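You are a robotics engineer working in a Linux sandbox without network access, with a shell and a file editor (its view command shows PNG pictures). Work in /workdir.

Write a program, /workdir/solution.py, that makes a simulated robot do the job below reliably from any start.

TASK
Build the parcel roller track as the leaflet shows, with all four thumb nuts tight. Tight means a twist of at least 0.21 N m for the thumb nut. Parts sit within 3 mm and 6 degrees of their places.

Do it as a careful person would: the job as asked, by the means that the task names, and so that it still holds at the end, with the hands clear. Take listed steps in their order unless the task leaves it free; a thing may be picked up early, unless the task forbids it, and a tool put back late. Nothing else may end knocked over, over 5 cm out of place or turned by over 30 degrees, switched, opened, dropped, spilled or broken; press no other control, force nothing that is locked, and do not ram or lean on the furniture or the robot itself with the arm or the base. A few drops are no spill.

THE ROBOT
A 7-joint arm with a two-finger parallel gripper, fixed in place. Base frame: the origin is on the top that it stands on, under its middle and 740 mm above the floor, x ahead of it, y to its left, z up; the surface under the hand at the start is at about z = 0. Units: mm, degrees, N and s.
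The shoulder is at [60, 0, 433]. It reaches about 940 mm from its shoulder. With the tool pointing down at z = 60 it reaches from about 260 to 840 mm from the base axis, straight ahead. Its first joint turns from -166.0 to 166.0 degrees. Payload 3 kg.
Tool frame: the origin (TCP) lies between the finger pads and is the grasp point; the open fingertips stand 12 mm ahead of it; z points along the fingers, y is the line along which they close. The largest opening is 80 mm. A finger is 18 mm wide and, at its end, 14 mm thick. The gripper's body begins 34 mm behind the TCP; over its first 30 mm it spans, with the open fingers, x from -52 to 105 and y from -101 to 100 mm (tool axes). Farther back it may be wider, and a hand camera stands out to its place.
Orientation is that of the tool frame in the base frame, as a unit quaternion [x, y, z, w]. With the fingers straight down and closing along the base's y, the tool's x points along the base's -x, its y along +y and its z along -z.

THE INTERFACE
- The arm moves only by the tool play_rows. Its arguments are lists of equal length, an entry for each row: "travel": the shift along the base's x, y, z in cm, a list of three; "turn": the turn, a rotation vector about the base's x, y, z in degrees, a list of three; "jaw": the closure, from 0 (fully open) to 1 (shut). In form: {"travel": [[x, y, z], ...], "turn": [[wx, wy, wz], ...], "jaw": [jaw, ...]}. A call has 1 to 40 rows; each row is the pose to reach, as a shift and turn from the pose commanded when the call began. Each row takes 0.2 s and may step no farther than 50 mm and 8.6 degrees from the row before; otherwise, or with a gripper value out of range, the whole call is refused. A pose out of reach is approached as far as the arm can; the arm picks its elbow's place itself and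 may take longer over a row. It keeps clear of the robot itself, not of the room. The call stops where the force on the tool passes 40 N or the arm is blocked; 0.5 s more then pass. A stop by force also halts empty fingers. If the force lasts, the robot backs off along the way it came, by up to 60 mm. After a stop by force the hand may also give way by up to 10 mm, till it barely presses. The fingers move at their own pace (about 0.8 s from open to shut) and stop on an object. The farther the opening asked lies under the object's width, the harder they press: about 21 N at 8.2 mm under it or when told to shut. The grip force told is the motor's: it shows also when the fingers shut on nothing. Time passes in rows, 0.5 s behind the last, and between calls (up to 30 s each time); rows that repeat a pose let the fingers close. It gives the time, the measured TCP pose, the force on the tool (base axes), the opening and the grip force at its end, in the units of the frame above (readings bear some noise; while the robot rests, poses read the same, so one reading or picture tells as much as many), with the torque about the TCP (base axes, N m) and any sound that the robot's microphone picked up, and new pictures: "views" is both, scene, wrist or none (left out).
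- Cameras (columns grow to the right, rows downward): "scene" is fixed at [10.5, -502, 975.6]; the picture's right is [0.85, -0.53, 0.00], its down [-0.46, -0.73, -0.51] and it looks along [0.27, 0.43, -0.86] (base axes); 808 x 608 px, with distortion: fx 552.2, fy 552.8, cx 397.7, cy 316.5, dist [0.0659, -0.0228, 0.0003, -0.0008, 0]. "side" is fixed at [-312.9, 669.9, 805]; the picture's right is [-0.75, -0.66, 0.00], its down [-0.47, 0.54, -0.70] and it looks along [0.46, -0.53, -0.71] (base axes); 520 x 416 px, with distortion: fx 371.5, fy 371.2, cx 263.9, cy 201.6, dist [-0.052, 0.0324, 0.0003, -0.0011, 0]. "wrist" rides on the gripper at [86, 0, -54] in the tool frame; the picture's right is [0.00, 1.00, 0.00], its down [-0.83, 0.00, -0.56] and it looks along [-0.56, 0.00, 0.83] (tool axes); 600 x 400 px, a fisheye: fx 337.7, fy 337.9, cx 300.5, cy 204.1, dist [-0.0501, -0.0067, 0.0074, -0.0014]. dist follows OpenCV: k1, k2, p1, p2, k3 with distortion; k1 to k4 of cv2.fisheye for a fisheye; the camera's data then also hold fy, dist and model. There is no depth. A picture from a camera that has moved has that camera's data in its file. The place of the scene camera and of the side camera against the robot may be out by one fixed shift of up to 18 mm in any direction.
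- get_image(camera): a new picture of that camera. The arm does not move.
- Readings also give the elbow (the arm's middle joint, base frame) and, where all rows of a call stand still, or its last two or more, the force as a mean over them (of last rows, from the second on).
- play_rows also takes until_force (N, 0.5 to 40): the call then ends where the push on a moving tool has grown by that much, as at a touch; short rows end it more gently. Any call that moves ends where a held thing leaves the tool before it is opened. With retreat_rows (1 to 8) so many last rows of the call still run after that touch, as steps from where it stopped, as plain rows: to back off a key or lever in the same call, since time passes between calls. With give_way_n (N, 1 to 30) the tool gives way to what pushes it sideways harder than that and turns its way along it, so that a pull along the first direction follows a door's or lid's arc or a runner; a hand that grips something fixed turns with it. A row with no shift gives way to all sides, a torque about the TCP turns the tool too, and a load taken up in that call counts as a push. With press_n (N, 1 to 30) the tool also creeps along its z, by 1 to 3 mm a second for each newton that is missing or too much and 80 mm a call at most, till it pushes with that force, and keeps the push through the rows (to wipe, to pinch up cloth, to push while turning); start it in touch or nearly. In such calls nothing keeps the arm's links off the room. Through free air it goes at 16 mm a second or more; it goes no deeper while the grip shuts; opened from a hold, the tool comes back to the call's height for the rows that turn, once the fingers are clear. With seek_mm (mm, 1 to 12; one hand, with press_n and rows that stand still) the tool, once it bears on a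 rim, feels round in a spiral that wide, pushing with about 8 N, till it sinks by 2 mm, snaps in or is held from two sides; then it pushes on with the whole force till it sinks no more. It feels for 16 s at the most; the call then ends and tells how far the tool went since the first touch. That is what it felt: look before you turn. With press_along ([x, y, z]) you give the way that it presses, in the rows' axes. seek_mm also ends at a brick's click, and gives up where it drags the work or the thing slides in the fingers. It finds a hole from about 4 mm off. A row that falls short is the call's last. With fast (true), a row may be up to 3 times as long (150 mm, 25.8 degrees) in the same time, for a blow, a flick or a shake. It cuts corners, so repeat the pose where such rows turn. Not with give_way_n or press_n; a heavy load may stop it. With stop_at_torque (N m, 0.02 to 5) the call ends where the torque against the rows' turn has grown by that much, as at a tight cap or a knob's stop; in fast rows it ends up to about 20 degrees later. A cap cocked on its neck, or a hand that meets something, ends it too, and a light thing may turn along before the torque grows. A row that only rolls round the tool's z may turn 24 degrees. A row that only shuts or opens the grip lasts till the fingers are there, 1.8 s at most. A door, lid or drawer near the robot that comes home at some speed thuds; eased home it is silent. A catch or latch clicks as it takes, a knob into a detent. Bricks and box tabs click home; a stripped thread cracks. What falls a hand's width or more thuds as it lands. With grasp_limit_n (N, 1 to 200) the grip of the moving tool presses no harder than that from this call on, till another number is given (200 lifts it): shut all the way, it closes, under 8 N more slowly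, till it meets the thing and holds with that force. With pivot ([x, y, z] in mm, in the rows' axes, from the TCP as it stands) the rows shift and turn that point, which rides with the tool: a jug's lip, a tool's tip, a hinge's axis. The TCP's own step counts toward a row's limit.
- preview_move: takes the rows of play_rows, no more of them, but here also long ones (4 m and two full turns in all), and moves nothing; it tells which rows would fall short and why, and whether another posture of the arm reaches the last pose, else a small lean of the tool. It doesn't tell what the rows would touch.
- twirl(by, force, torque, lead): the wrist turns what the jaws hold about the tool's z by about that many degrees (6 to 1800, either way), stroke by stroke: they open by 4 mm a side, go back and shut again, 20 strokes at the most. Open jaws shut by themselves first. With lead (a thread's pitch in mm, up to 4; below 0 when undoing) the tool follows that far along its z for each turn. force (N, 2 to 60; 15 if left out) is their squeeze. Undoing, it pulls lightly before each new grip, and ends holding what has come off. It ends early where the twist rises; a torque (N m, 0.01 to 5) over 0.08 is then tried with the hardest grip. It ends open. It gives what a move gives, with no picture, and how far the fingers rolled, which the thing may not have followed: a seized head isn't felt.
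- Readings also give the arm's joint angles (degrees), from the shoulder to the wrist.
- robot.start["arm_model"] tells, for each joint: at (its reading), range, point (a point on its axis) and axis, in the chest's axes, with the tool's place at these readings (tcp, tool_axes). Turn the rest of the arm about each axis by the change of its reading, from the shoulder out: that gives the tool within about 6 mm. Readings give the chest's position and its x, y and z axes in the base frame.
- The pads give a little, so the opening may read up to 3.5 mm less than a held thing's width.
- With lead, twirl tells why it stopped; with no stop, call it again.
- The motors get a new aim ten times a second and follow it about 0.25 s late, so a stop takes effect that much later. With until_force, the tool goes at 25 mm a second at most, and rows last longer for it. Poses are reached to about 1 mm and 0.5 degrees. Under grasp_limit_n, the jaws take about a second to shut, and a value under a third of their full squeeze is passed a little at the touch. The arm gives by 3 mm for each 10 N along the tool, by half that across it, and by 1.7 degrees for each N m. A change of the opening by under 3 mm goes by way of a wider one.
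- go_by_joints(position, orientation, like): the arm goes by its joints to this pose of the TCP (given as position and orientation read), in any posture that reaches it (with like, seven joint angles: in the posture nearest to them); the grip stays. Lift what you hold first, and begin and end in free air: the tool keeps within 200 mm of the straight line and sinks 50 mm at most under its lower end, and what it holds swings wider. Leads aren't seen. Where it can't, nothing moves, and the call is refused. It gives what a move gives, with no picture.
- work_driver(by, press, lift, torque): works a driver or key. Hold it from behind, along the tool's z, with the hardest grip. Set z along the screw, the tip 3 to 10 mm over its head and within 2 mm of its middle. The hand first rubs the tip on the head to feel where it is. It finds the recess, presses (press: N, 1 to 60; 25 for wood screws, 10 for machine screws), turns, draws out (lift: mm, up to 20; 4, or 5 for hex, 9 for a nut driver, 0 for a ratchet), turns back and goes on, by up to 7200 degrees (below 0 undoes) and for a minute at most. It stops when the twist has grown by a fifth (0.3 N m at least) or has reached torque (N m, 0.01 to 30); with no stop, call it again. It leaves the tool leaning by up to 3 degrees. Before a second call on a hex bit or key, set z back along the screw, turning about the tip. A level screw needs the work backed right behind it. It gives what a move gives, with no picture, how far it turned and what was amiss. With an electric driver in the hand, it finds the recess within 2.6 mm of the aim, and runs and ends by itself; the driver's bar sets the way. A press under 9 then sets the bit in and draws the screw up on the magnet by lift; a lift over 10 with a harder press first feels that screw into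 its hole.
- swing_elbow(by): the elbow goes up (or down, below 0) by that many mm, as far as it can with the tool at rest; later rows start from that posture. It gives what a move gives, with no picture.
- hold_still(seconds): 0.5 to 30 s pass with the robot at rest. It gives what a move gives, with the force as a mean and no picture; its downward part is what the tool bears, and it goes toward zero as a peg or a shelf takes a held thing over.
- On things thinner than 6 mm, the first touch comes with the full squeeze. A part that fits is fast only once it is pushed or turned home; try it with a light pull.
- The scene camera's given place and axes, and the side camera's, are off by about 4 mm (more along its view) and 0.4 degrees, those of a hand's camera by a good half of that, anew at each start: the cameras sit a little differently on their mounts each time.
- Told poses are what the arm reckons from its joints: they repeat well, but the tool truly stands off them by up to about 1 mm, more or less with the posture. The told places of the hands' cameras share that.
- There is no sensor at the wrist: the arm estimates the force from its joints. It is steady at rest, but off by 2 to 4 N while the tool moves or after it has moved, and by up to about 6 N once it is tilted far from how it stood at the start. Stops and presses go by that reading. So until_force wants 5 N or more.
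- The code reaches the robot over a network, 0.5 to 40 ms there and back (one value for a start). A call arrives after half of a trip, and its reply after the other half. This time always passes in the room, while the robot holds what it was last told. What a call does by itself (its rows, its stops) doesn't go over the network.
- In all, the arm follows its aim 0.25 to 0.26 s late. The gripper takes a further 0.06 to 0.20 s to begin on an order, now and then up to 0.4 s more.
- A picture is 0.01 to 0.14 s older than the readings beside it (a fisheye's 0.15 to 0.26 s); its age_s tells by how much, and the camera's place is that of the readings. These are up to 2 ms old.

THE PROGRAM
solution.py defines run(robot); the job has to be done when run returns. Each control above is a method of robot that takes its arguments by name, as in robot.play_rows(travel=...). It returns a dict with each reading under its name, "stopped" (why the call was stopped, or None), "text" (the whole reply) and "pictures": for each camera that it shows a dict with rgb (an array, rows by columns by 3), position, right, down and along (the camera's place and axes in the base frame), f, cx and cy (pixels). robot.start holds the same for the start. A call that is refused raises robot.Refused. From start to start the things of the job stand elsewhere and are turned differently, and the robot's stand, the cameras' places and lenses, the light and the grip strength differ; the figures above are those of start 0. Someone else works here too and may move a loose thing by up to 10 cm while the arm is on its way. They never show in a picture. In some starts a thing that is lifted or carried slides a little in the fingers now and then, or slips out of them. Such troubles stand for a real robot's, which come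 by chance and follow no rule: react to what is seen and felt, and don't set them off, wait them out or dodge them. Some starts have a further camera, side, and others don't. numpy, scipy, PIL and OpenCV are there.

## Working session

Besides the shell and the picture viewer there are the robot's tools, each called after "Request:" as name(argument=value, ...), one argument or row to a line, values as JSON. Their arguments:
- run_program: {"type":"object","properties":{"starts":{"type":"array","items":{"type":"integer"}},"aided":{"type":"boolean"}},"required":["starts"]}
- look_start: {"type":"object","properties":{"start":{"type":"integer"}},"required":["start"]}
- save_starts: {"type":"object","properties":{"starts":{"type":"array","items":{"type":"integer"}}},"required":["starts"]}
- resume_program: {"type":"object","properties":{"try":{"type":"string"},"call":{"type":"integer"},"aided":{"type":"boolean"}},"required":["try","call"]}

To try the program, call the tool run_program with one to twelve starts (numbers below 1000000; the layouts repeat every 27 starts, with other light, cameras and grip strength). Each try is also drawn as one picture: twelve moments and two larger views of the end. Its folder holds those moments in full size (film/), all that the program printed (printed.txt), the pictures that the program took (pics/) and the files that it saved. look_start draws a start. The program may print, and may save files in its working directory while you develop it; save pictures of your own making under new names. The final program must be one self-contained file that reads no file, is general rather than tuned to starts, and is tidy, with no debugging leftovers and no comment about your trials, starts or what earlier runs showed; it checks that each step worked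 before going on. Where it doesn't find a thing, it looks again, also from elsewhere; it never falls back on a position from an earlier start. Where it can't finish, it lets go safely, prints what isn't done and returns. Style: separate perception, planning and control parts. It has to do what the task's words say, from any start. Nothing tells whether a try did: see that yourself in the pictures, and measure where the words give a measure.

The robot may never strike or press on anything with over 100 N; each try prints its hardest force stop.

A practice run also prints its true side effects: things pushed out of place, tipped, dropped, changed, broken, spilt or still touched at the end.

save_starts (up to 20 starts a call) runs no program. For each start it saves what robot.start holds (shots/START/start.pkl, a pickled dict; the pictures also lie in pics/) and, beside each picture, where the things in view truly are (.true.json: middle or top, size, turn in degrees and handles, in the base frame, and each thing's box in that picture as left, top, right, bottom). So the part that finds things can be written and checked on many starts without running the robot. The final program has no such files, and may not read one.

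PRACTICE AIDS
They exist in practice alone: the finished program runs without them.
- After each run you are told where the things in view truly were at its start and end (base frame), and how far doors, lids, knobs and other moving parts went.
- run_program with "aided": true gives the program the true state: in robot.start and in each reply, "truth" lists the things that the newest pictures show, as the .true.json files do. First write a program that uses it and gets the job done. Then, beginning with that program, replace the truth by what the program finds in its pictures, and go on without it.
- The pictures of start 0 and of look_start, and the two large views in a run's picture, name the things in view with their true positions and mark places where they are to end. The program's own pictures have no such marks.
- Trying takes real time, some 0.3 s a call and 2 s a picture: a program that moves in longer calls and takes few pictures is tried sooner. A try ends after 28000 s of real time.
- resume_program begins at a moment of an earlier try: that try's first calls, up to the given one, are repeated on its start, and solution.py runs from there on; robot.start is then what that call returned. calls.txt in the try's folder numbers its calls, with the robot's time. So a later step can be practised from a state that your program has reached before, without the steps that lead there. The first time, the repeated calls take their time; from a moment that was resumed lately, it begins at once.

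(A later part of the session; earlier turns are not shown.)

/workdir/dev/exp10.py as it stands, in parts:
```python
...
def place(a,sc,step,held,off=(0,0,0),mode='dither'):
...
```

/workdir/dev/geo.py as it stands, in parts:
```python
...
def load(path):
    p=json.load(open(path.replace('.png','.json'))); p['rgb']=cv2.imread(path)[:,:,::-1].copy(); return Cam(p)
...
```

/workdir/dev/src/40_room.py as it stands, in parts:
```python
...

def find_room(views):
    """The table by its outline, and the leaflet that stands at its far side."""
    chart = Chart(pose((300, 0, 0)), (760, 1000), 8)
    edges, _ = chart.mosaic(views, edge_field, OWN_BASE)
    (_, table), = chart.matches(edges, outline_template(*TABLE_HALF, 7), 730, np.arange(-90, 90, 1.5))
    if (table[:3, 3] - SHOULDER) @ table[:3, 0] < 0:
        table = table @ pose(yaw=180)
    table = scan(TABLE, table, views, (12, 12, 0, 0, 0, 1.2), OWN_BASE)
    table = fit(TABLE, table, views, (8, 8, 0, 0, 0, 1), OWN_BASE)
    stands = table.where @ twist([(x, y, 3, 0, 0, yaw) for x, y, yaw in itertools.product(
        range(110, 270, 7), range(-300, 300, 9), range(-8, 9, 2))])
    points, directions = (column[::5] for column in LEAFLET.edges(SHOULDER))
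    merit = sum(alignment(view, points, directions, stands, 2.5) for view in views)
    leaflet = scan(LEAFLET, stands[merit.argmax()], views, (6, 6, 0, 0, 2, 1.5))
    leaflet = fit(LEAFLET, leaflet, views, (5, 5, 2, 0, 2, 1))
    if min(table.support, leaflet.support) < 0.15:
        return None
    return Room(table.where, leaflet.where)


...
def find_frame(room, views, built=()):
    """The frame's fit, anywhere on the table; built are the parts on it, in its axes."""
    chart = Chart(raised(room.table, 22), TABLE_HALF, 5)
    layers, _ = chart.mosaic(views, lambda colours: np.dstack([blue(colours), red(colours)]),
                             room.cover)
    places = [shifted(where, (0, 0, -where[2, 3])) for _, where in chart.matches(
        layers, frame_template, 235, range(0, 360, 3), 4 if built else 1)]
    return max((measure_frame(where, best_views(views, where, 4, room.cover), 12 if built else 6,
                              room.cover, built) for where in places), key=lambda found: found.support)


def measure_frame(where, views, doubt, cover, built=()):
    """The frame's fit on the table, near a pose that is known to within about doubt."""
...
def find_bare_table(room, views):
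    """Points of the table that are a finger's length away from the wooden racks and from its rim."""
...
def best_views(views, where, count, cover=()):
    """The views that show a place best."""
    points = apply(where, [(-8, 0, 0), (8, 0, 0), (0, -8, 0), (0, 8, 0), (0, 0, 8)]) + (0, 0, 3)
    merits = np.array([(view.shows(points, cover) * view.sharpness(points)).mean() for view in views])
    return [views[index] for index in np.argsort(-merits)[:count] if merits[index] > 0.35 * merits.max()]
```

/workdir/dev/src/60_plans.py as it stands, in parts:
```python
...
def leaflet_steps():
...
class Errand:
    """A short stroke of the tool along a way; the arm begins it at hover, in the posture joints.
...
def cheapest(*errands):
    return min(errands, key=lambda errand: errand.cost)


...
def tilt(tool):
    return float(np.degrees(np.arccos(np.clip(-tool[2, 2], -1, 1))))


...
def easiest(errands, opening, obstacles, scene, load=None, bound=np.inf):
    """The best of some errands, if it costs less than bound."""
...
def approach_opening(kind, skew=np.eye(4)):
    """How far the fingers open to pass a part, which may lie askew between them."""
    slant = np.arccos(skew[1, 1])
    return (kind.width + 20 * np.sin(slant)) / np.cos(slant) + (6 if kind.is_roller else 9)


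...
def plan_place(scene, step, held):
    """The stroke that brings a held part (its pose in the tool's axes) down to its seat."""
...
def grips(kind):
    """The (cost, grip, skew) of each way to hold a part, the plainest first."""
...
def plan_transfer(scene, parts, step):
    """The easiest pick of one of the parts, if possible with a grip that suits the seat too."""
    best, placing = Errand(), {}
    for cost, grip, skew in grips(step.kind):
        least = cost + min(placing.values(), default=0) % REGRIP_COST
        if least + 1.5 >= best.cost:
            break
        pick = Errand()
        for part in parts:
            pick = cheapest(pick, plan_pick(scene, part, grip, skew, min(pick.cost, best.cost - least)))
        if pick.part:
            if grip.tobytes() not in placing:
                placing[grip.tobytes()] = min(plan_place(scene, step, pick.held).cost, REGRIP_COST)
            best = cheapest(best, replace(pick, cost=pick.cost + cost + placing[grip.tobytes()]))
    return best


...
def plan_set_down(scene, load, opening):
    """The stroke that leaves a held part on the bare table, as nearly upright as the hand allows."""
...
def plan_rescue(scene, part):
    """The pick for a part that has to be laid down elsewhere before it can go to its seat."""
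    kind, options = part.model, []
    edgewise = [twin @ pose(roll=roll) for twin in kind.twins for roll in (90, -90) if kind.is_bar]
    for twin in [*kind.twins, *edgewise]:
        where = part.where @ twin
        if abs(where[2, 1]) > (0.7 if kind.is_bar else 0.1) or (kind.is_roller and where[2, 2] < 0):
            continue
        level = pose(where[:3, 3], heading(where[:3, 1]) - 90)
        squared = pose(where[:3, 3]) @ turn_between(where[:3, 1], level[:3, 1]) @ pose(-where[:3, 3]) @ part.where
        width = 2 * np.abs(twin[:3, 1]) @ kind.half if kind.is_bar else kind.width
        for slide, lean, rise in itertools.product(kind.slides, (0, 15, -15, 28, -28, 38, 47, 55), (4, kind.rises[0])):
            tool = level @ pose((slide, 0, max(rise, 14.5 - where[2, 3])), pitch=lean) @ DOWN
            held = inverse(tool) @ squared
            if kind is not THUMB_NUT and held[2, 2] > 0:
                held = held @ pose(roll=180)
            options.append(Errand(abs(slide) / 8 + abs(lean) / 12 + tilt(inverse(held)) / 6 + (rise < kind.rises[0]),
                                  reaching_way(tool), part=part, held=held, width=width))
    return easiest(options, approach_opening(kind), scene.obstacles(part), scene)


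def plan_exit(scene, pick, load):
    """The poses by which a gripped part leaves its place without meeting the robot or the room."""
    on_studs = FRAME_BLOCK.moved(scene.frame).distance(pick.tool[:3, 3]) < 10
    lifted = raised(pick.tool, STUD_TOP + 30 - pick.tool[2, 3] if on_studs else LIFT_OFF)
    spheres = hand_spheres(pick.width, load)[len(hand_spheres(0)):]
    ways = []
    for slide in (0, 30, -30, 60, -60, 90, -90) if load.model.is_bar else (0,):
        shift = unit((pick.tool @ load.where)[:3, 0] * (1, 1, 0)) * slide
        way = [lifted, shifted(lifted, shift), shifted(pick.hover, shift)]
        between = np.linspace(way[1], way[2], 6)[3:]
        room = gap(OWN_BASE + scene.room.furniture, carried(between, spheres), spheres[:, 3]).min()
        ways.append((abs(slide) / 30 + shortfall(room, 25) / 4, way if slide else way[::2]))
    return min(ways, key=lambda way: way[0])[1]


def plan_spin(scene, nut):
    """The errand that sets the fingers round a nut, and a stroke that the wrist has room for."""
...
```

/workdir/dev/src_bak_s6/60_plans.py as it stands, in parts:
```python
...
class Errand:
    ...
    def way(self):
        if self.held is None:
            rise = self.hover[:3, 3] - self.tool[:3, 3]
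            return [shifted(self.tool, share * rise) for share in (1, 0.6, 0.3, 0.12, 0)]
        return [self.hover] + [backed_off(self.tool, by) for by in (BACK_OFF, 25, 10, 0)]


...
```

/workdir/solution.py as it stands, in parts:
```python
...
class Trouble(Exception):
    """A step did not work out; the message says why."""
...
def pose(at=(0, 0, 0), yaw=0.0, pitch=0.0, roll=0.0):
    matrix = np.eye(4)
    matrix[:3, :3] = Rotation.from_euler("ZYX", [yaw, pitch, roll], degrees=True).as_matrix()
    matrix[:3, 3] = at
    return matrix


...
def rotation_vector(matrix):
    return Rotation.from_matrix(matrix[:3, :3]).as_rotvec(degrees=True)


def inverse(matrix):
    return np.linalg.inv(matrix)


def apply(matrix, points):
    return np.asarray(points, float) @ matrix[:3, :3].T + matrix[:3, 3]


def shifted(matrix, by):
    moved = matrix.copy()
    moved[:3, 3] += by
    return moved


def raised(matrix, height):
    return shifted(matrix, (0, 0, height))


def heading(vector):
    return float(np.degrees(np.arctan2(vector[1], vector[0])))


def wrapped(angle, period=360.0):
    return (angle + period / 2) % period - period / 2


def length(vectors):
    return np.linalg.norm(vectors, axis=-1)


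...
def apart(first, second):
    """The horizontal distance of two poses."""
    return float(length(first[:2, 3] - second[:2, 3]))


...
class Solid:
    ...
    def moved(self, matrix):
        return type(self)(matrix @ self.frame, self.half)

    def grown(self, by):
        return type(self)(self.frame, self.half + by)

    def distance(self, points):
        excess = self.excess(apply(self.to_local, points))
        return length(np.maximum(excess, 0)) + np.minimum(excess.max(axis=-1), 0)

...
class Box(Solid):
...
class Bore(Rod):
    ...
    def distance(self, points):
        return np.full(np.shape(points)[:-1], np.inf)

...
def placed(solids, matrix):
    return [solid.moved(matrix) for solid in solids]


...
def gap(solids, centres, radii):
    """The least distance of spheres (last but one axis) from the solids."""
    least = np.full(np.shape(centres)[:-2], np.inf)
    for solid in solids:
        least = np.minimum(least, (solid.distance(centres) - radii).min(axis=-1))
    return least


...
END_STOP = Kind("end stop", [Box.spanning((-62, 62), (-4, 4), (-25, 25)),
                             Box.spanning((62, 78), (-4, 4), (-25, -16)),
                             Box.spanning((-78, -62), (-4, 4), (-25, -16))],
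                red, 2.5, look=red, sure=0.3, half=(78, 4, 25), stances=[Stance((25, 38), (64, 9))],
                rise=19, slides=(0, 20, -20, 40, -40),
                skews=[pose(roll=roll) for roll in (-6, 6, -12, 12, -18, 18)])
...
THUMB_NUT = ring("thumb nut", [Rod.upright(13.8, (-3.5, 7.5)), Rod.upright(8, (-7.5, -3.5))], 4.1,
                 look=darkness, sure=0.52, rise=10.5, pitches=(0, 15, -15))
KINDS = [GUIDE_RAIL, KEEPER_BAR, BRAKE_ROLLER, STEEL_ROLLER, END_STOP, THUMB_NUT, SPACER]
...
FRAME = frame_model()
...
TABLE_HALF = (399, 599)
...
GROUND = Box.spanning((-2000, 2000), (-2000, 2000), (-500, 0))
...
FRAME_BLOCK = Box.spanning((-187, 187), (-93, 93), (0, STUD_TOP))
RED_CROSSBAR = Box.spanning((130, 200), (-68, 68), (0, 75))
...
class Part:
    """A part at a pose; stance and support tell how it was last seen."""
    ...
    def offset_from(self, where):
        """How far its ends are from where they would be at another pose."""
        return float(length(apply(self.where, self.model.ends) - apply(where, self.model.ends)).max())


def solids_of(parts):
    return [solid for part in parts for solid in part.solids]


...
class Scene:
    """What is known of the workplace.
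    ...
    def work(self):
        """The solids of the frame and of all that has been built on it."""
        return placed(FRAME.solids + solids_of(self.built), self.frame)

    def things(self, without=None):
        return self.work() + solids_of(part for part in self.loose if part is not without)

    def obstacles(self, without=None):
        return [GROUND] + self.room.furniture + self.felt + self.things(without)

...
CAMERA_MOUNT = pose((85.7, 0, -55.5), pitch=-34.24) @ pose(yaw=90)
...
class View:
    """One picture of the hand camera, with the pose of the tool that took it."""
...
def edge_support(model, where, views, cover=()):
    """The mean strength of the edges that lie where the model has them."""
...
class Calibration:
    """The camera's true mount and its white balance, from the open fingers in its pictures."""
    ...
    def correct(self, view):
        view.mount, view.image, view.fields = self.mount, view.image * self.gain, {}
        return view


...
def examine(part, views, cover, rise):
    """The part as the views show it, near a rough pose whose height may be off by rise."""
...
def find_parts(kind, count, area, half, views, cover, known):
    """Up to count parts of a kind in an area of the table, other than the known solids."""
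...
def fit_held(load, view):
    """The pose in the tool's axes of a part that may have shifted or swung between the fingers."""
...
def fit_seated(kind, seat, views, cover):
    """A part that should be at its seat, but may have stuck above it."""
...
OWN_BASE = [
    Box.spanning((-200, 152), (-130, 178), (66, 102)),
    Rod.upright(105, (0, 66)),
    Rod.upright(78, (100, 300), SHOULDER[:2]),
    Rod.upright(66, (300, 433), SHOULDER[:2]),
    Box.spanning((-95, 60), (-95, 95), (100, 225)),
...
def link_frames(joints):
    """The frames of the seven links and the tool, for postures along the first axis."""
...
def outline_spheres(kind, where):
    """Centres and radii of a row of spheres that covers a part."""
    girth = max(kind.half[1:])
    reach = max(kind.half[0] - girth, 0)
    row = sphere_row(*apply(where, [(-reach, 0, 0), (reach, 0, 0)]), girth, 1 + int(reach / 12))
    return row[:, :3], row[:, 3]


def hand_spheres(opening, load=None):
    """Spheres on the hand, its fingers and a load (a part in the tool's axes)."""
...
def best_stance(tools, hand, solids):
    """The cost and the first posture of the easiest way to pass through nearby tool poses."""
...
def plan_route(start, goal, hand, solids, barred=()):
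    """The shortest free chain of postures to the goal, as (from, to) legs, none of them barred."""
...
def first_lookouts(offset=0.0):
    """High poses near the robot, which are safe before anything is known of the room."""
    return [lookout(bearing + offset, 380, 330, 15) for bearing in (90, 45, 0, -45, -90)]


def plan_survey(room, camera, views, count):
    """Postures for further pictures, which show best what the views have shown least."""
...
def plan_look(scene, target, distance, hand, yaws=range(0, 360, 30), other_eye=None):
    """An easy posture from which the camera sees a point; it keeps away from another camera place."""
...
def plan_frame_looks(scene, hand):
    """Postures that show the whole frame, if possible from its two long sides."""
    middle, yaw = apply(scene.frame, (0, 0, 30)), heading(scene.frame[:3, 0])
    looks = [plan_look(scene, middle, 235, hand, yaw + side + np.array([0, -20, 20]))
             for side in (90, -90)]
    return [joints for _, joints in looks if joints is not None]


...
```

```bash
cd /workdir/dev; cat > src/70_arm.py <<'E'
# ======================================================================================
# Control: the arm
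# ======================================================================================

class Slip(Trouble):
    """A part has left the fingers."""

    def __init__(self, part):
        super().__init__(f"the {part.model.name} slipped out of the fingers")
        self.part = part


class Arm:
    """Moves the robot and keeps its latest readings; load is the held part in the tool's axes."""

    def __init__(self, robot):
        self.robot, self.calibration, self.load, self.held_at = robot, None, None, 0.0
        self.note(robot.start)
        self.jaw = 1 - self.opening / 80

    def note(self, reply):
        self.tool = pose(reply["position"])
        self.tool[:3, :3] = Rotation.from_quat(reply["orientation"]).as_matrix()
        self.joints, self.opening = np.array(reply["joint angles"], float), reply["finger_gap"]
        if reply.get("stopped"):  # DEBUG
            print("   stop:", reply["stopped"][:110], self.tool[:3, 3].round(1))  # DEBUG
        if self.load and self.opening < max(self.held_at - 8, 1.5):
            lost, self.load = self.carried_part(), None
            raise Slip(lost)
        return reply

    def carried_part(self):
        return Part(self.load.model, self.tool @ self.load.where, self.load.model.stances[0])

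    def rows(self, shifts, turns=None, **options):
        turns = np.zeros(np.shape(shifts)) if turns is None else turns
        return self.note(self.robot.play_rows(
            travel=(np.asarray(shifts) / 10).tolist(), turn=np.asarray(turns).tolist(),
            jaw=[self.jaw] * len(shifts), **options))

    def move(self, goal, step=25.0, **guards):
        """Moves the tool straight to a pose, and tells whether nothing stopped it."""
        shift, turn = goal[:3, 3] - self.tool[:3, 3], rotation_vector(goal @ inverse(self.tool))
        count = int(np.clip(np.ceil(max(length(shift) / step, length(turn) / 8)), 1, 38))
        shares = np.minimum(np.arange(1, count + 2) / count, 1)[:, None]
        return not self.rows(shares * shift, shares * turn, **guards)["stopped"]

    def error(self, goal):
        return float(length(goal[:3, 3] - self.tool[:3, 3]))

    def settle(self, goal, within):
        """Works off the small error that a move leaves."""
        for _ in range(2):
            if self.error(goal) > within or length(rotation_vector(goal @ inverse(self.tool))) > within / 2:
                self.move(goal)

    def rise(self, height):
        """Lifts the tool straight up to a height."""
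        if self.tool[2, 3] < height - 1:
            self.move(raised(self.tool, height - self.tool[2, 3]), 15)

    def wiggle(self, depth, radius):
        """Sinks in small circles, so that a held part finds its way past an edge."""
        rows = np.arange(1, 19)
        radii = radius * np.minimum(np.minimum(rows, 18 - rows) / 2, 1)
        shifts = np.c_[radii * np.cos(rows * np.pi / 3), radii * np.sin(rows * np.pi / 3), -depth * rows / 18]
        self.rows(np.vstack([shifts, shifts[-1]]), until_force=18)

    def roll(self, by, push=0.0, **guards):
        """Rolls the tool about its z after a small push along it; tells if nothing stopped it."""
        axis = self.tool[:3, 2]
        angles = np.r_[np.linspace(0, by, 2 + int(abs(by) / 23)), by]
        return not self.rows(np.tile(push * axis, (len(angles), 1)), np.outer(angles, axis), **guards)["stopped"]

    def grip(self, opening):
        self.load = None
        self.jaw = float(np.clip(1 - opening / 80, 0, 1))
        self.rows(np.zeros((1, 3)))

    def look(self):
        reply = self.rows(np.zeros((1, 3)), views="wrist")
        view = View(reply["pictures"]["wrist"], self.tool, self.opening)
        return self.calibration.correct(view) if self.calibration else view

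    def swing(self, joints):
        tool = link_frames(joints)[-1][0]
        if self.note(self.robot.go_by_joints(
                position=tool[:3, 3].tolist(), like=joints.tolist(),
                orientation=Rotation.from_matrix(tool[:3, :3]).as_quat().tolist()))["stopped"]:
            self.rows(np.zeros((2, 3)))
            raise Trouble("the arm was stopped on its way")

    def travel(self, goal, solids):
        """Brings the arm to a posture along a free route, in steps that the robot follows closely."""
        hand, barred = hand_spheres(self.opening, self.load), []
        strides = np.array([45, 35, 45, 35, 40, 35, 70]) * (1 if self.load else 1.6)
        while len(barred) < 5:
            try:
                for start, end in plan_route(self.joints, goal, hand, solids, barred):
                    count = 1 + int(np.abs((end - start) / strides).max())
                    for joints in np.linspace(start, end, count + 1)[1:]:
                        self.swing(joints)
                return
            except self.robot.Refused:
                print("   refused", self.joints.round(), joints.round())  # DEBUG
                barred.append((self.joints, end))
        raise Trouble("the robot refuses every way")


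E
cat > src/75_scout.py <<'E'
# ======================================================================================
# Control: looking around
# ======================================================================================

class Scout:
    """Takes the pictures and keeps the scene up to date."""

    def __init__(self, arm):
        self.arm, self.scene, self.surveys = arm, None, 0

    @property
    def hand(self):
        return hand_spheres(self.arm.opening, self.arm.load)

    def look_from(self, lookouts, airspace=None):
        views = []
        for joints in lookouts:
            if joints is not None:
                self.arm.travel(joints, airspace or self.scene.airspace())
                views.append(self.arm.look())
                if self.arm.load:
                    views[-1].cover += self.arm.carried_part().solids
        return views

    def overview(self):
        """Pictures from high up, from other places each time."""
        airspace = self.scene.airspace() if self.scene else [GROUND.grown(200)]
        tools = first_lookouts(wrapped(17 * self.surveys, 45))
        self.surveys += 1
        self.arm.grip(80)
        views = self.look_from([best_stance(tool, self.hand, airspace)[1] for tool in tools], airspace)
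        if self.arm.calibration is None:
            self.arm.calibration = Calibration(views)
            views = [self.arm.calibration.correct(view) for view in views]
        return views

    def survey(self, steps):
        """Looks over the whole table for the frame and for the parts that the steps need."""
        views = self.overview()
        room = self.scene.room if self.scene else find_room(views)
        views += self.look_from(plan_survey(room, views[0], views, 9 + 4 * (self.surveys > 1)),
                                [GROUND.grown(100)] + room.furniture)
        built = self.scene.built if self.scene else []
        room = find_room(views)
        scene = self.scene = Scene(room, find_frame(room, views, built), find_bare_table(room, views), built=built)
        for kind in KINDS:
            scene.loose += self.find(kind, sum(step.kind is kind for step in steps), room.table, TABLE_HALF, views)
        print("survey", descr(scene.frame), [f"{p.model.name[:2]}{p.support*100:.0f}" for p in scene.loose])  # DEBUG
        self.gauge()

    def find(self, kind, count, area, half, views):
        scene = self.scene
        known = scene.things() + OWN_BASE + [RED_CROSSBAR.moved(scene.frame)] * (kind is END_STOP)
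        return find_parts(kind, count, area, half, views, scene.room.cover + scene.work(), known) if count else []

    def search(self, part):
        """Looks for a part around the place where it was last known, and tells if it found it."""
        spot, views = part.where[:3, 3] * (1, 1, 0), []
        for _ in range(2):
            eye = views[0].eye if views else None
            views += self.look_from([plan_look(self.scene, spot, 280, self.hand, other_eye=eye)[1]])
        found = self.find(part.model, 1, pose(spot), (150, 150), views) if views else []
        print("   search", [(descr(p.where), round(p.support, 2)) for p in found])  # DEBUG
        self.scene.loose += found
        return bool(found)

    def gauge(self):
        """Measures where the frame stands now, and returns the views of it."""
        scene = self.scene
        views = self.look_from(plan_frame_looks(scene, self.hand))
        cover = scene.room.cover + solids_of(scene.loose)
        found = measure_frame(scene.frame, views, 5, cover, scene.built)
        print("   gauge", descr(inverse(scene.frame) @ found.where)[[0, 1, 3]], round(found.support, 2))  # DEBUG
        if found.support < FRAME_SUPPORT:
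            views += self.look_from(plan_survey(scene.room, views[0], views, 4))
            scene.frame = find_frame(scene.room, views, scene.built)
            views = self.look_from(plan_frame_looks(scene, self.hand))
            found = measure_frame(scene.frame, views, 8, cover, scene.built)
        scene.frame = found.where
        return views

    def refresh(self, part, views):
        """Corrects a loose part's pose by the views; if they don't show it, it is searched for."""
        cover = self.scene.room.cover + self.scene.things(part)
        found = examine(part, views, cover, 5)
        last = edge_support(part.model, found.where, views[-1:], cover)
        print("   see", descr(found.where), (found.where - part.where)[:3, 3], round(found.support, 2), round(last, 2))  # DEBUG
        if found.support < 0.7 * part.model.sure or last < 0.5 * part.model.sure:
            self.scene.loose.remove(part)
            self.search(part)
            raise Trouble(f"the {part.model.name} was not where it had been seen")
        part.where = found.where

    def locate(self, part, hover):
        """Looks at a loose part and its neighbours from close by, elsewhere than from hover."""
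        kind, scene = part.model, self.scene
        eye = None if hover is None else apply(hover, CAMERA_MOUNT[:3, 3])
        targets = apply(part.where, kind.ends if kind.is_bar else [(0, 0, 0)])
        views = self.look_from([plan_look(scene, target, 150, self.hand, other_eye=eye)[1] for target in targets])
        if views:
            self.refresh(part, views)
        for other in scene.loose:
            if other is not part and gap(other.solids, *outline_spheres(kind, part.where)) < 40:
                found = examine(other, views, scene.room.cover + scene.things(other), 0)
                if found.support > other.model.sure:
                    other.where = found.where
        return views

    def inspect(self, kind, seat, views):
        """The part that has been let go over a seat (in the frame's axes), as the views show it."""
        scene = self.scene
        others = [part for part in scene.built if not np.array_equal(part.where, seat)]
        cover = scene.room.cover + placed(FRAME.solids + solids_of(others), scene.frame)
        found = fit_seated(kind, scene.frame @ seat, views, cover)
        print("   seat", descr(inverse(scene.frame @ seat) @ found.where), round(found.support, 2))  # DEBUG
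        return found


E
cat > src/80_builder.py <<'E'
# ======================================================================================
# Control: the work
# ======================================================================================

class Builder:
    """Carries out the leaflet's steps; todo are those still open, slack the nuts not yet tight."""

    def __init__(self, robot):
        self.arm = Arm(robot)
        self.scout = Scout(self.arm)
        self.todo, self.slack, self.origin = leaflet_steps(), [], None

    @property
    def scene(self):
        return self.scout.scene

    def start(self, errand):
        self.arm.travel(errand.joints, self.scene.airspace())

    def approach(self, part, step):
        """Brings the open hand over a part, and returns the pick that suits what it sees there."""
        views = self.scout.locate(part, plan_fetch(self.scene, [part], step).hover)
        pick = plan_fetch(self.scene, [part], step)
        if not pick.part:
            raise Trouble(f"the hand cannot get at the {part.model.name}")
        print(f"   pick {pick.cost:.0f}", descr(inverse(pick.held))[[0, 2, 4]], round(tilt(pick.tool)), round(pick.opening), pick.joints.round())  # DEBUG
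        self.arm.grip(pick.opening)
        self.start(pick)
        planned = part.where
        self.scout.refresh(part, views + [self.arm.look()])
        if part.offset_from(planned) > 8:
            raise Trouble(f"the {part.model.name} lies otherwise than planned for")
        correction = part.where @ inverse(planned)
        return replace(pick, way=[correction @ tool for tool in pick.way])

    def take(self, pick):
        """Closes the fingers round a part and lifts it clear."""
        arm, part = self.arm, pick.part
        for tool in pick.way[:2]:
            arm.move(tool)
        if arm.move(pick.tool, 5, until_force=10) and arm.error(pick.tool) < 3:
            arm.settle(pick.tool, 0.9)
        miss = (inverse(arm.tool) @ pick.tool)[:3, 3]
        print("   miss", miss)  # DEBUG
        if length(miss) > 3.5:
            self.scene.felt += [Box(arm.tool @ pose((0, side * (pick.opening / 2 + 5), 10)), (0, 0, 0)) for side in (-1, 1)]
            self.withdraw(pick)
            raise Trouble(f"something was in the way of the fingers at the {part.model.name}")
        arm.grip(0)
        print("   gap", arm.opening)  # DEBUG
        if not max(pick.width - 4.5, 1.5) < arm.opening < pick.opening - 3:
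            self.withdraw(pick)
            raise Trouble(f"the fingers missed the {part.model.name}")
        self.scene.loose.remove(part)
        self.scene.felt.clear()
        self.origin, arm.held_at = pick, pick.width
        arm.load = Part(part.model, shifted(pick.held, miss * (1, 0, 1)))
        for tool in plan_exit(self.scene, pick, arm.load):
            if not arm.move(tool, 12):
                raise Trouble(f"the {part.model.name} does not come free")

    def withdraw(self, pick):
        """Opens the fingers and backs away along the way of a pick."""
        self.arm.grip(pick.opening)
        for tool in (pick.way[1], pick.hover):
            self.arm.move(tool, 15)

    def sight_load(self):
        """Checks by eye how the part sits in the fingers, and returns the view."""
        view = self.arm.look()
        seen = fit_held(self.arm.load, view)
        print("   held", descr(inverse(self.arm.load.where) @ seen.where), round(seen.support, 2))  # DEBUG
        if seen.support > HELD_SUPPORT:
            self.arm.load = seen
        return view

    def carry(self, step):
        """Brings the held part over its seat and returns the errand, unless the grip doesn't suit."""
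        for _ in range(3):
            planned = self.arm.load
            errand = plan_place(self.scene, step, planned.where)
            if errand.hover is None:
                return None
            print(f"   place {errand.cost:.0f}", errand.drop, errand.joints.round())  # DEBUG
            self.start(errand)
            view = self.sight_load()
            cover = self.scene.room.cover + self.scene.work()[len(FRAME.solids):] + self.arm.carried_part().solids
            print("   frame", round(edge_support(FRAME, self.scene.frame, [view], cover), 2))  # DEBUG
            if length(rotation_vector(self.arm.load.where @ inverse(planned.where))) < 5:
                return errand
        return None

    def insert(self, step, errand, offset):
        """Lowers the held part past its ledges, and tells whether it got down to its drop."""
        arm, seat = self.arm, self.scene.frame @ errand.seat @ pose(offset)

        def tool_at(height):
            return raised(seat, height) @ inverse(arm.load.where)

        def height():
            return arm.tool[2, 3] - tool_at(0)[2, 3]

        def sink(to):
            if height() > to + 0.8:
                arm.move(raised(arm.tool, to - height()), 4, until_force=12)
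            return height() < to + 1.8

        entry = tool_at(max(step.ledges[0] + 2, errand.drop))
        arm.move(raised(entry, errand.way[0][2, 3] - entry[2, 3]))
        if not arm.move(entry, 6, until_force=15):
            return False
        arm.settle(entry, 0.6)
        for ledge in step.ledges:
            if ledge > errand.drop and sink(ledge + 2):
                arm.wiggle(min(7, height() - errand.drop), 1.5)
                print(f"   wiggled to {height() - ledge:.1f}")  # DEBUG
                if step.kind.is_ring and height() > ledge - 2.5:
                    arm.rows(np.zeros((2, 3)), press_n=6, seek_mm=4, press_along=[0, 0, -1])
                    print(f"   sought to {height() - ledge:.1f}")  # DEBUG
                if height() > ledge - 2:
                    return False
        if not sink(errand.drop) and height() > step.ledges[-1] - 3:
            return False
        self.sight_load()
        ends = apply(inverse(seat) @ arm.carried_part().where, step.kind.ends)
        print("   ends", ends[:, 2] - errand.drop)  # DEBUG
        return ends[:, 2].max() < max(errand.drop + 3, step.ledges[-1] - 3)

    def deliver(self, step):
        """Puts the held part on its seat and returns that seat, or None if it won't go there."""
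        arm = self.arm
        for shift in (0, 0, 3, -3, 6, -6) if step.kind.is_bar else (0, 0, 0):
            errand = self.carry(step)
            if errand is None:
                return None
            is_down = self.insert(step, errand, (shift, 0, 0))
            if is_down:
                arm.grip(errand.opening)
            arm.rise(errand.way[0][2, 3])
            if apart(arm.tool, errand.hover) > 10:
                arm.move(errand.hover)
            if is_down:
                return errand.seat
            self.scout.gauge()
        return None

    def set_down(self):
        """Leaves the held part on the bare table, or else where it was taken from."""
        arm, opening = self.arm, self.origin.opening
        errand = plan_set_down(self.scene, arm.load, opening)
        errand = self.origin if errand.hover is None else errand
        print("   set down", errand.tool[:3, 3], round(tilt(errand.tool)))  # DEBUG
        self.start(errand)
        for tool in errand.way[:2]:
            arm.move(tool)
        arm.move(errand.tool, 5, until_force=10)
        part = arm.carried_part()
        self.withdraw(replace(errand, opening=opening))
        self.scout.search(part)

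    def fit_part(self):
        """Fetches the next part and puts it in its place."""
        step, part = plan_next(self.scene, self.todo)
        if part is None:
            self.scout.survey(self.todo)
            raise Trouble(f"no {step.kind.name} was in sight")
        print(step.kind.name, step.seat[:3, 3])  # DEBUG
        self.take(self.approach(part, step))
        seat = self.deliver(step)
        if seat is None:
            raise Trouble(f"the {step.kind.name} has to be gripped anew")
        self.todo.remove(step)
        self.scene.built.append(Part(step.kind, step.seat))
        self.slack += [step] * (step.kind is THUMB_NUT)
        self.check(step)

    def check(self, step):
        """Looks whether a step's part is in place, and reopens the step if it is not."""
        views = [self.arm.look()] + self.scout.gauge()
        found = self.scout.inspect(step.kind, step.seat, views)
        offset = found.offset_from(self.scene.frame @ step.seat)
        is_seen = found.support > SEAT_SUPPORT
        if is_seen and offset < step.play:
            return offset
        self.scene.built = [part for part in self.scene.built if part.where is not step.seat]
        self.todo.insert(0, step)
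        self.slack = [other for other in self.slack if other is not step]
        if is_seen:
            self.scene.loose.append(found)
        else:
            self.scout.search(found)
        raise Trouble(f"the {step.kind.name} did not settle in its place")

    def run_down(self, errand):
        """Turns the nut between the fingers, stroke by stroke, till it resists again and again."""
        arm, first, stalls = self.arm, errand.tool @ pose(yaw=-errand.stroke / 2), 0
        for count in range(int(9 * 360 / errand.stroke)):
            arm.roll(heading((inverse(arm.tool) @ first)[:3, 0]), (inverse(arm.tool) @ first)[2, 3])
            arm.settle(first, 1.0)
            arm.grip(0)
            if abs(arm.opening - THUMB_NUT.width) > 5:
                break
            stalls = 0 if arm.roll(errand.stroke, 0.6, stop_at_torque=NUT_TORQUE) else stalls + 1
            arm.grip(errand.opening)
            if stalls == 3:
                break
        print("   strokes", count + 1, errand.stroke, stalls, arm.opening, arm.joints.round())  # DEBUG
        return stalls == 3

    def tighten(self, step):
        arm, errand = self.arm, plan_spin(self.scene, self.scene.frame @ step.seat)
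        if errand.hover is None:
            raise Trouble("the hand has no room to turn a nut")
        print("tighten", errand.stroke, errand.joints.round())  # DEBUG
        arm.grip(errand.opening)
        self.start(errand)
        arm.move(errand.way[0])
        arm.move(errand.tool, 5, until_force=12)
        has_stalled = arm.error(errand.tool) < 3 and self.run_down(errand)
        arm.grip(errand.opening)
        arm.roll(heading((inverse(arm.tool) @ errand.tool)[:3, 0]))
        arm.rise(errand.way[0][2, 3])
        arm.move(errand.hover)
        if self.check(step) > 1.5 or not has_stalled:
            raise Trouble("a nut is not tight yet")
        self.slack.remove(step)

    def advance(self):
        if self.scene is None:
            self.scout.survey(self.todo)
        elif self.arm.load:
            self.set_down()
        elif self.slack:
            self.tighten(self.slack[0])
        else:
            self.fit_part()

    def recover(self, trouble):
        """Gets the hand clear after a setback, and looks for a part that has fallen."""
        if not self.arm.load:
            self.arm.grip(self.arm.opening + 4)
        self.arm.rise(SAFE_HEIGHT)
        if isinstance(trouble, Slip) and not self.scout.search(trouble.part):
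            self.scout.survey(self.todo)

    def build(self):
        trouble, setbacks = None, 0
        while (self.todo or self.slack) and setbacks < MOST_SETBACKS:
            try:
                if trouble:
                    self.recover(trouble)
                trouble = None
                self.advance()
            except (Trouble, self.arm.robot.Refused) as error:
                print(f"Setback: {error}.")
                trouble, setbacks = error, setbacks + 1

    def finish(self):
        """Lets go of what is held, takes the hand away and tells what is left undone."""
        try:
            if self.arm.load:
                self.set_down()
            self.arm.rise(SAFE_HEIGHT + 60)
        except (Trouble, self.arm.robot.Refused) as error:
            print(f"Setback: {error}.")
        for step in self.todo:
            print(f"Not done: a {step.kind.name} is not in its place.")
        for _ in self.slack:
            print("Not done: a thumb nut is not tight.")
        if not self.todo and not self.slack:
            print("The roller track is built and its four nuts are tight.")


def run(robot):
    builder = Builder(robot)
    builder.build()
    builder.finish()


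def descr(T):  # DEBUG
    return np.r_[T[:3, 3], Rotation.from_matrix(T[:3, :3]).as_euler('ZYX', degrees=True)]  # DEBUG
np.set_printoptions(precision=1, suppress=True, linewidth=200)  # DEBUG
E
python3 - <<'E'
s=open('src/80_builder.py').read()
s=s.replace('''class Builder:''','''SAFE_HEIGHT, NUT_TORQUE, MOST_SETBACKS = 135.0, 0.3, 8
HELD_SUPPORT, SEAT_SUPPORT = 0.2, 0.15


class Builder:''')
open('src/80_builder.py','w').write(s)
s=open('src/40_room.py').read()
s=s.replace('''        return None
    return Room''','''        raise Trouble("the table and the leaflet were not made out")
    return Room''')
s=s.replace('''def find_room(views):''','''FRAME_SUPPORT = 0.2


def find_room(views):''')
s=s.replace('''    """The frame's fit, anywhere''','''    """The frame's pose, anywhere''')
s=s.replace('''    return max((measure_frame(where, best_views(views, where, 4, room.cover), 12 if built else 6,
                              room.cover, built) for where in places), key=lambda found: found.support)
''','''    found = max((measure_frame(where, best_views(views, where, 4, room.cover), 12 if built else 6,
                               room.cover, built) for where in places), key=lambda found: found.support)
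    if found.support < 0.7 * FRAME_SUPPORT:
        raise Trouble("the frame was not found")
    return found.where
''')
open('src/40_room.py','w').write(s)
s=open('src/60_plans.py').read()
s=s.replace('''def plan_exit(''','''def plan_fetch(scene, parts, step):
    pick = plan_transfer(scene, parts, step)
    return pick if pick.part else cheapest(pick, *[plan_rescue(scene, part) for part in parts])


def plan_next(scene, todo):
    """The next step and the loose part for it.

    The rollers may go in in any order. A part that lies on the frame or against it goes first,
    before the work hems it in.
    """
    block, choices = FRAME_BLOCK.moved(scene.frame), {}
    for step in todo:
        if step.kind is todo[0].kind or step.kind.is_roller:
            choices.setdefault(step.kind, (step, [part for part in scene.loose if part.model is step.kind]))
    for limit in (65, np.inf):
        for step, parts in choices.values():
            pick = plan_fetch(scene, [part for part in parts if block.distance(part.where[:3, 3]) < limit], step)
            if pick.part:
                return step, pick.part
    return todo[0], next(iter(choices[todo[0].kind][1]), None)


def plan_exit(''')
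s=s.replace('''    best, placing = Errand(), {}
    for cost, grip, skew in grips(step.kind):''','''    best, placing = Errand(), {}
    for cost, grip, skew in grips(step.kind) if parts else ():''')
s=s.replace("    return easiest(options, approach_opening(kind), scene.obstacles(part), scene)","    return easiest(options, approach_opening(kind), scene.obstacles(part), scene)")
open('src/60_plans.py','w').write(s)
E
cat > build.py <<'E'
import sys,glob
src=''.join(open(f).read() for f in sorted(glob.glob('/workdir/dev/src/*.py')))
args=[a for a in sys.argv[1:] if a!='final']
if 'final' in sys.argv: src=''.join(l for l in src.splitlines(True) if '# DEBUG' not in l)
for f in args: src+='\n\n'+open('/workdir/dev/'+f).read()
open('/workdir/solution.py','w').write(src.rstrip('\n')+'\n')
E
python3 build.py; python3 -m pyflakes ../solution.py 2>&1 | head; python3 -c "import lib"
```

```text
python3.13: No module named pyflakes
```

Request:
run_program(
  starts=[10],
)

```text
start 10: the program ran to its end; ended at 1712 s after 1036 calls; force stops 1, the hardest at 40 N; side effects: none; picture: runs/035_start10/film.png
truly, at the start (base frame, mm): track frame middle [355.0, 147.0, 45.0], turned -93.0 degrees; steel roller middle [49.0, 496.0, 15.0], turned -163.0 degrees; steel roller middle [201.0, 700.0, 15.0], turned -89.0 degrees; steel roller middle [310.0, 450.0, 23.0], turned 0.0 degrees; steel roller middle [111.0, 317.0, 15.0], turned 3.0 degrees; brake roller middle [461.0, 473.0, 23.0], turned 2.0 degrees; steel roller middle [409.0, 439.0, 23.0], turned 0.0 degrees; brake roller middle [550.0, 462.0, 15.0], turned 2.0 degrees; end stop middle [335.0, 590.0, 33.0], turned -90.0 degrees; keeper bar middle [375.0, -93.0, 20.0], turned 0.0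 degrees; guide rail middle [370.0, -176.0, 24.0], turned 0.0 degrees; keeper bar middle [368.0, -132.0, 20.0], turned 1.0 degrees; guide rail middle [370.0, -218.0, 24.0], turned 0.0 degrees; spacer middle [302.0, -294.0, 18.0], turned -155.0 degrees; spacer middle [353.0, -295.0, 18.0], turned -86.0 degrees; spacer middle [415.0, -400.0, 10.0], turned -72.0 degrees
truly, at the end (base frame, mm): track frame middle [355.0, 147.0, 45.0], turned -93.0 degrees; steel roller middle [357.0, 203.0, 34.0], turned -93.0 degrees; steel roller middle [359.0, 244.0, 34.0], turned -93.0 degrees; steel roller middle [362.0, 287.0, 34.0], turned -93.0 degrees; steel roller middle [351.0, 77.0, 34.0], turned -93.0 degrees; brake roller middle [354.0, 119.0, 34.0], turned 87.0 degrees; steel roller middle [356.0, 160.0, 34.0], turned -93.0 degrees; brake roller middle [350.0, 35.0, 34.0], turned -93.0 degrees; end stop middle [348.0, 0.0, 55.0], turned -93.0 degrees; keeper bar middle [277.0, 150.0, 42.0], turned 87.0 degrees; guide rail middle [276.0, 150.0, 70.0], turned -93.0 degrees; keeper bar middle [432.0, 144.0, 42.0], turned 87.0 degrees; guide rail middle [432.0, 143.0, 70.0], turned 87.0 degrees; spacer middle [285.0, 322.0, 54.0], turned 172.0 degrees; spacer middle [440.0, 315.0, 54.0], turned -107.0 degrees; spacer middle [268.0, -21.0, 54.0], turned 141.0 degrees
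the measured one [284.8 322.1  93.6]
   stop: stopped in row 4: the torque grew by the amount asked; the commanded pose is now the measured one [284.8 322.   94.4]
   stop: stopped in row 4: the torque grew by the amount asked; the commanded pose is now the measured one [285.7 323.1  93.5]
   strokes 21 120 3 35.0 [ 53.  26.   0. 153.  -9.   1.   8.]
   gauge [-0.4 -0.2  0.1] 0.57
   seat [-0.1  0.4  0.   0.  -0.  -0. ] 0.61
thumb nut [-172.    78.    83.5]
   see [ 541.6 -367.5    6.6   -0.    -0.     0. ] [ 0.6  0.4 -0.7] 0.67 0.67
   pick 2 [-0.  10.5  0. ] 0 37 [-36.  42.  -1. 111.   2.  26. -78.]
   see [ 541.6 -367.6    6.8   -0.    -0.     0. ] [ 0.  -0.1  0.3] 0.68 0.7
   miss [ 0.  -0.   0.6]
   gap 26.9
   place 1 8 [ 52.  27. -10. 136.  15.  18. 102.]
   held [ 0.4 -0.   0.6 -0.   0.1 -0. ] 0.68
   frame 0.48
   wiggled to -4.1
   stop: stopped in row 2: the force on the tool changed by as much as was asked; the commanded pose now lies on the ro [440.8 315.  101.1]
   held [ 0.1  0.   0.  -0.  -0.1  0. ] 0.69
   ends [-0.8 -0.8]
   gauge [-0.1 -0.5  0.1] 0.59
   seat [-0.1  0.6  7.5  0.  -0.  -0. ] 0.67
tighten 120 [ 41.  26.  -1. 137.   2.  18.  38.]
   stop: stopped in row 4: the torque grew by the amount asked; the commanded pose is now the measured one [439.3 315.1  93.4]
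   stop: stopped in row 3: the torque grew by the amount asked; the commanded pose is now the measured one [439.4 314.8  94.5]
   stop: stopped in row 3: the torque grew by the amount asked; the commanded pose is now the measured one [439.8 314.8  94.3]
   strokes 21 120 3 35.3 [ 32.  32.   6. 135. -14.  13.   2.]
   gauge [ 0.2  0.2 -0.1] 0.59
   seat [-0.5  0.3  0.1  0.  -0.  -0. ] 0.64
thumb nut [172.  -78.   83.5]
   see [ 397.1 -279.6   14.6   -0.     0.     0. ] [ 1.2  0.3 -1.3] 0.0 0.66
   search [(array([ 396.9, -280.1,   14.4,    0. ,    0. ,    0. ]), 0.68)]
Setback: the thumb nut was not where it had been seen.
thumb nut [172.  -78.   83.5]
   see [ 396.7 -279.7   14.2    0.     0.     0. ] [-0.2  0.4 -0.2] 0.0 0.67
   search [(array([ 396.7, -280.2,   14.8,    0. ,    0. ,   -0. ]), 0.63)]
Setback: the thumb nut was not where it had been seen.
thumb nut [172.  -78.   83.5]
   see [ 396.8 -279.7   14.3    0.    -0.     0. ] [ 0.2  0.5 -0.6] 0.0 0.67
   search [(array([ 396.8, -280.1,   14.5,    0. ,    0. ,    0. ]), 0.67)]
Setback: the thumb nut was not where it had been seen.
Not done: a thumb nut is not in its place.
Not done: a thumb nut is not in its place.
```

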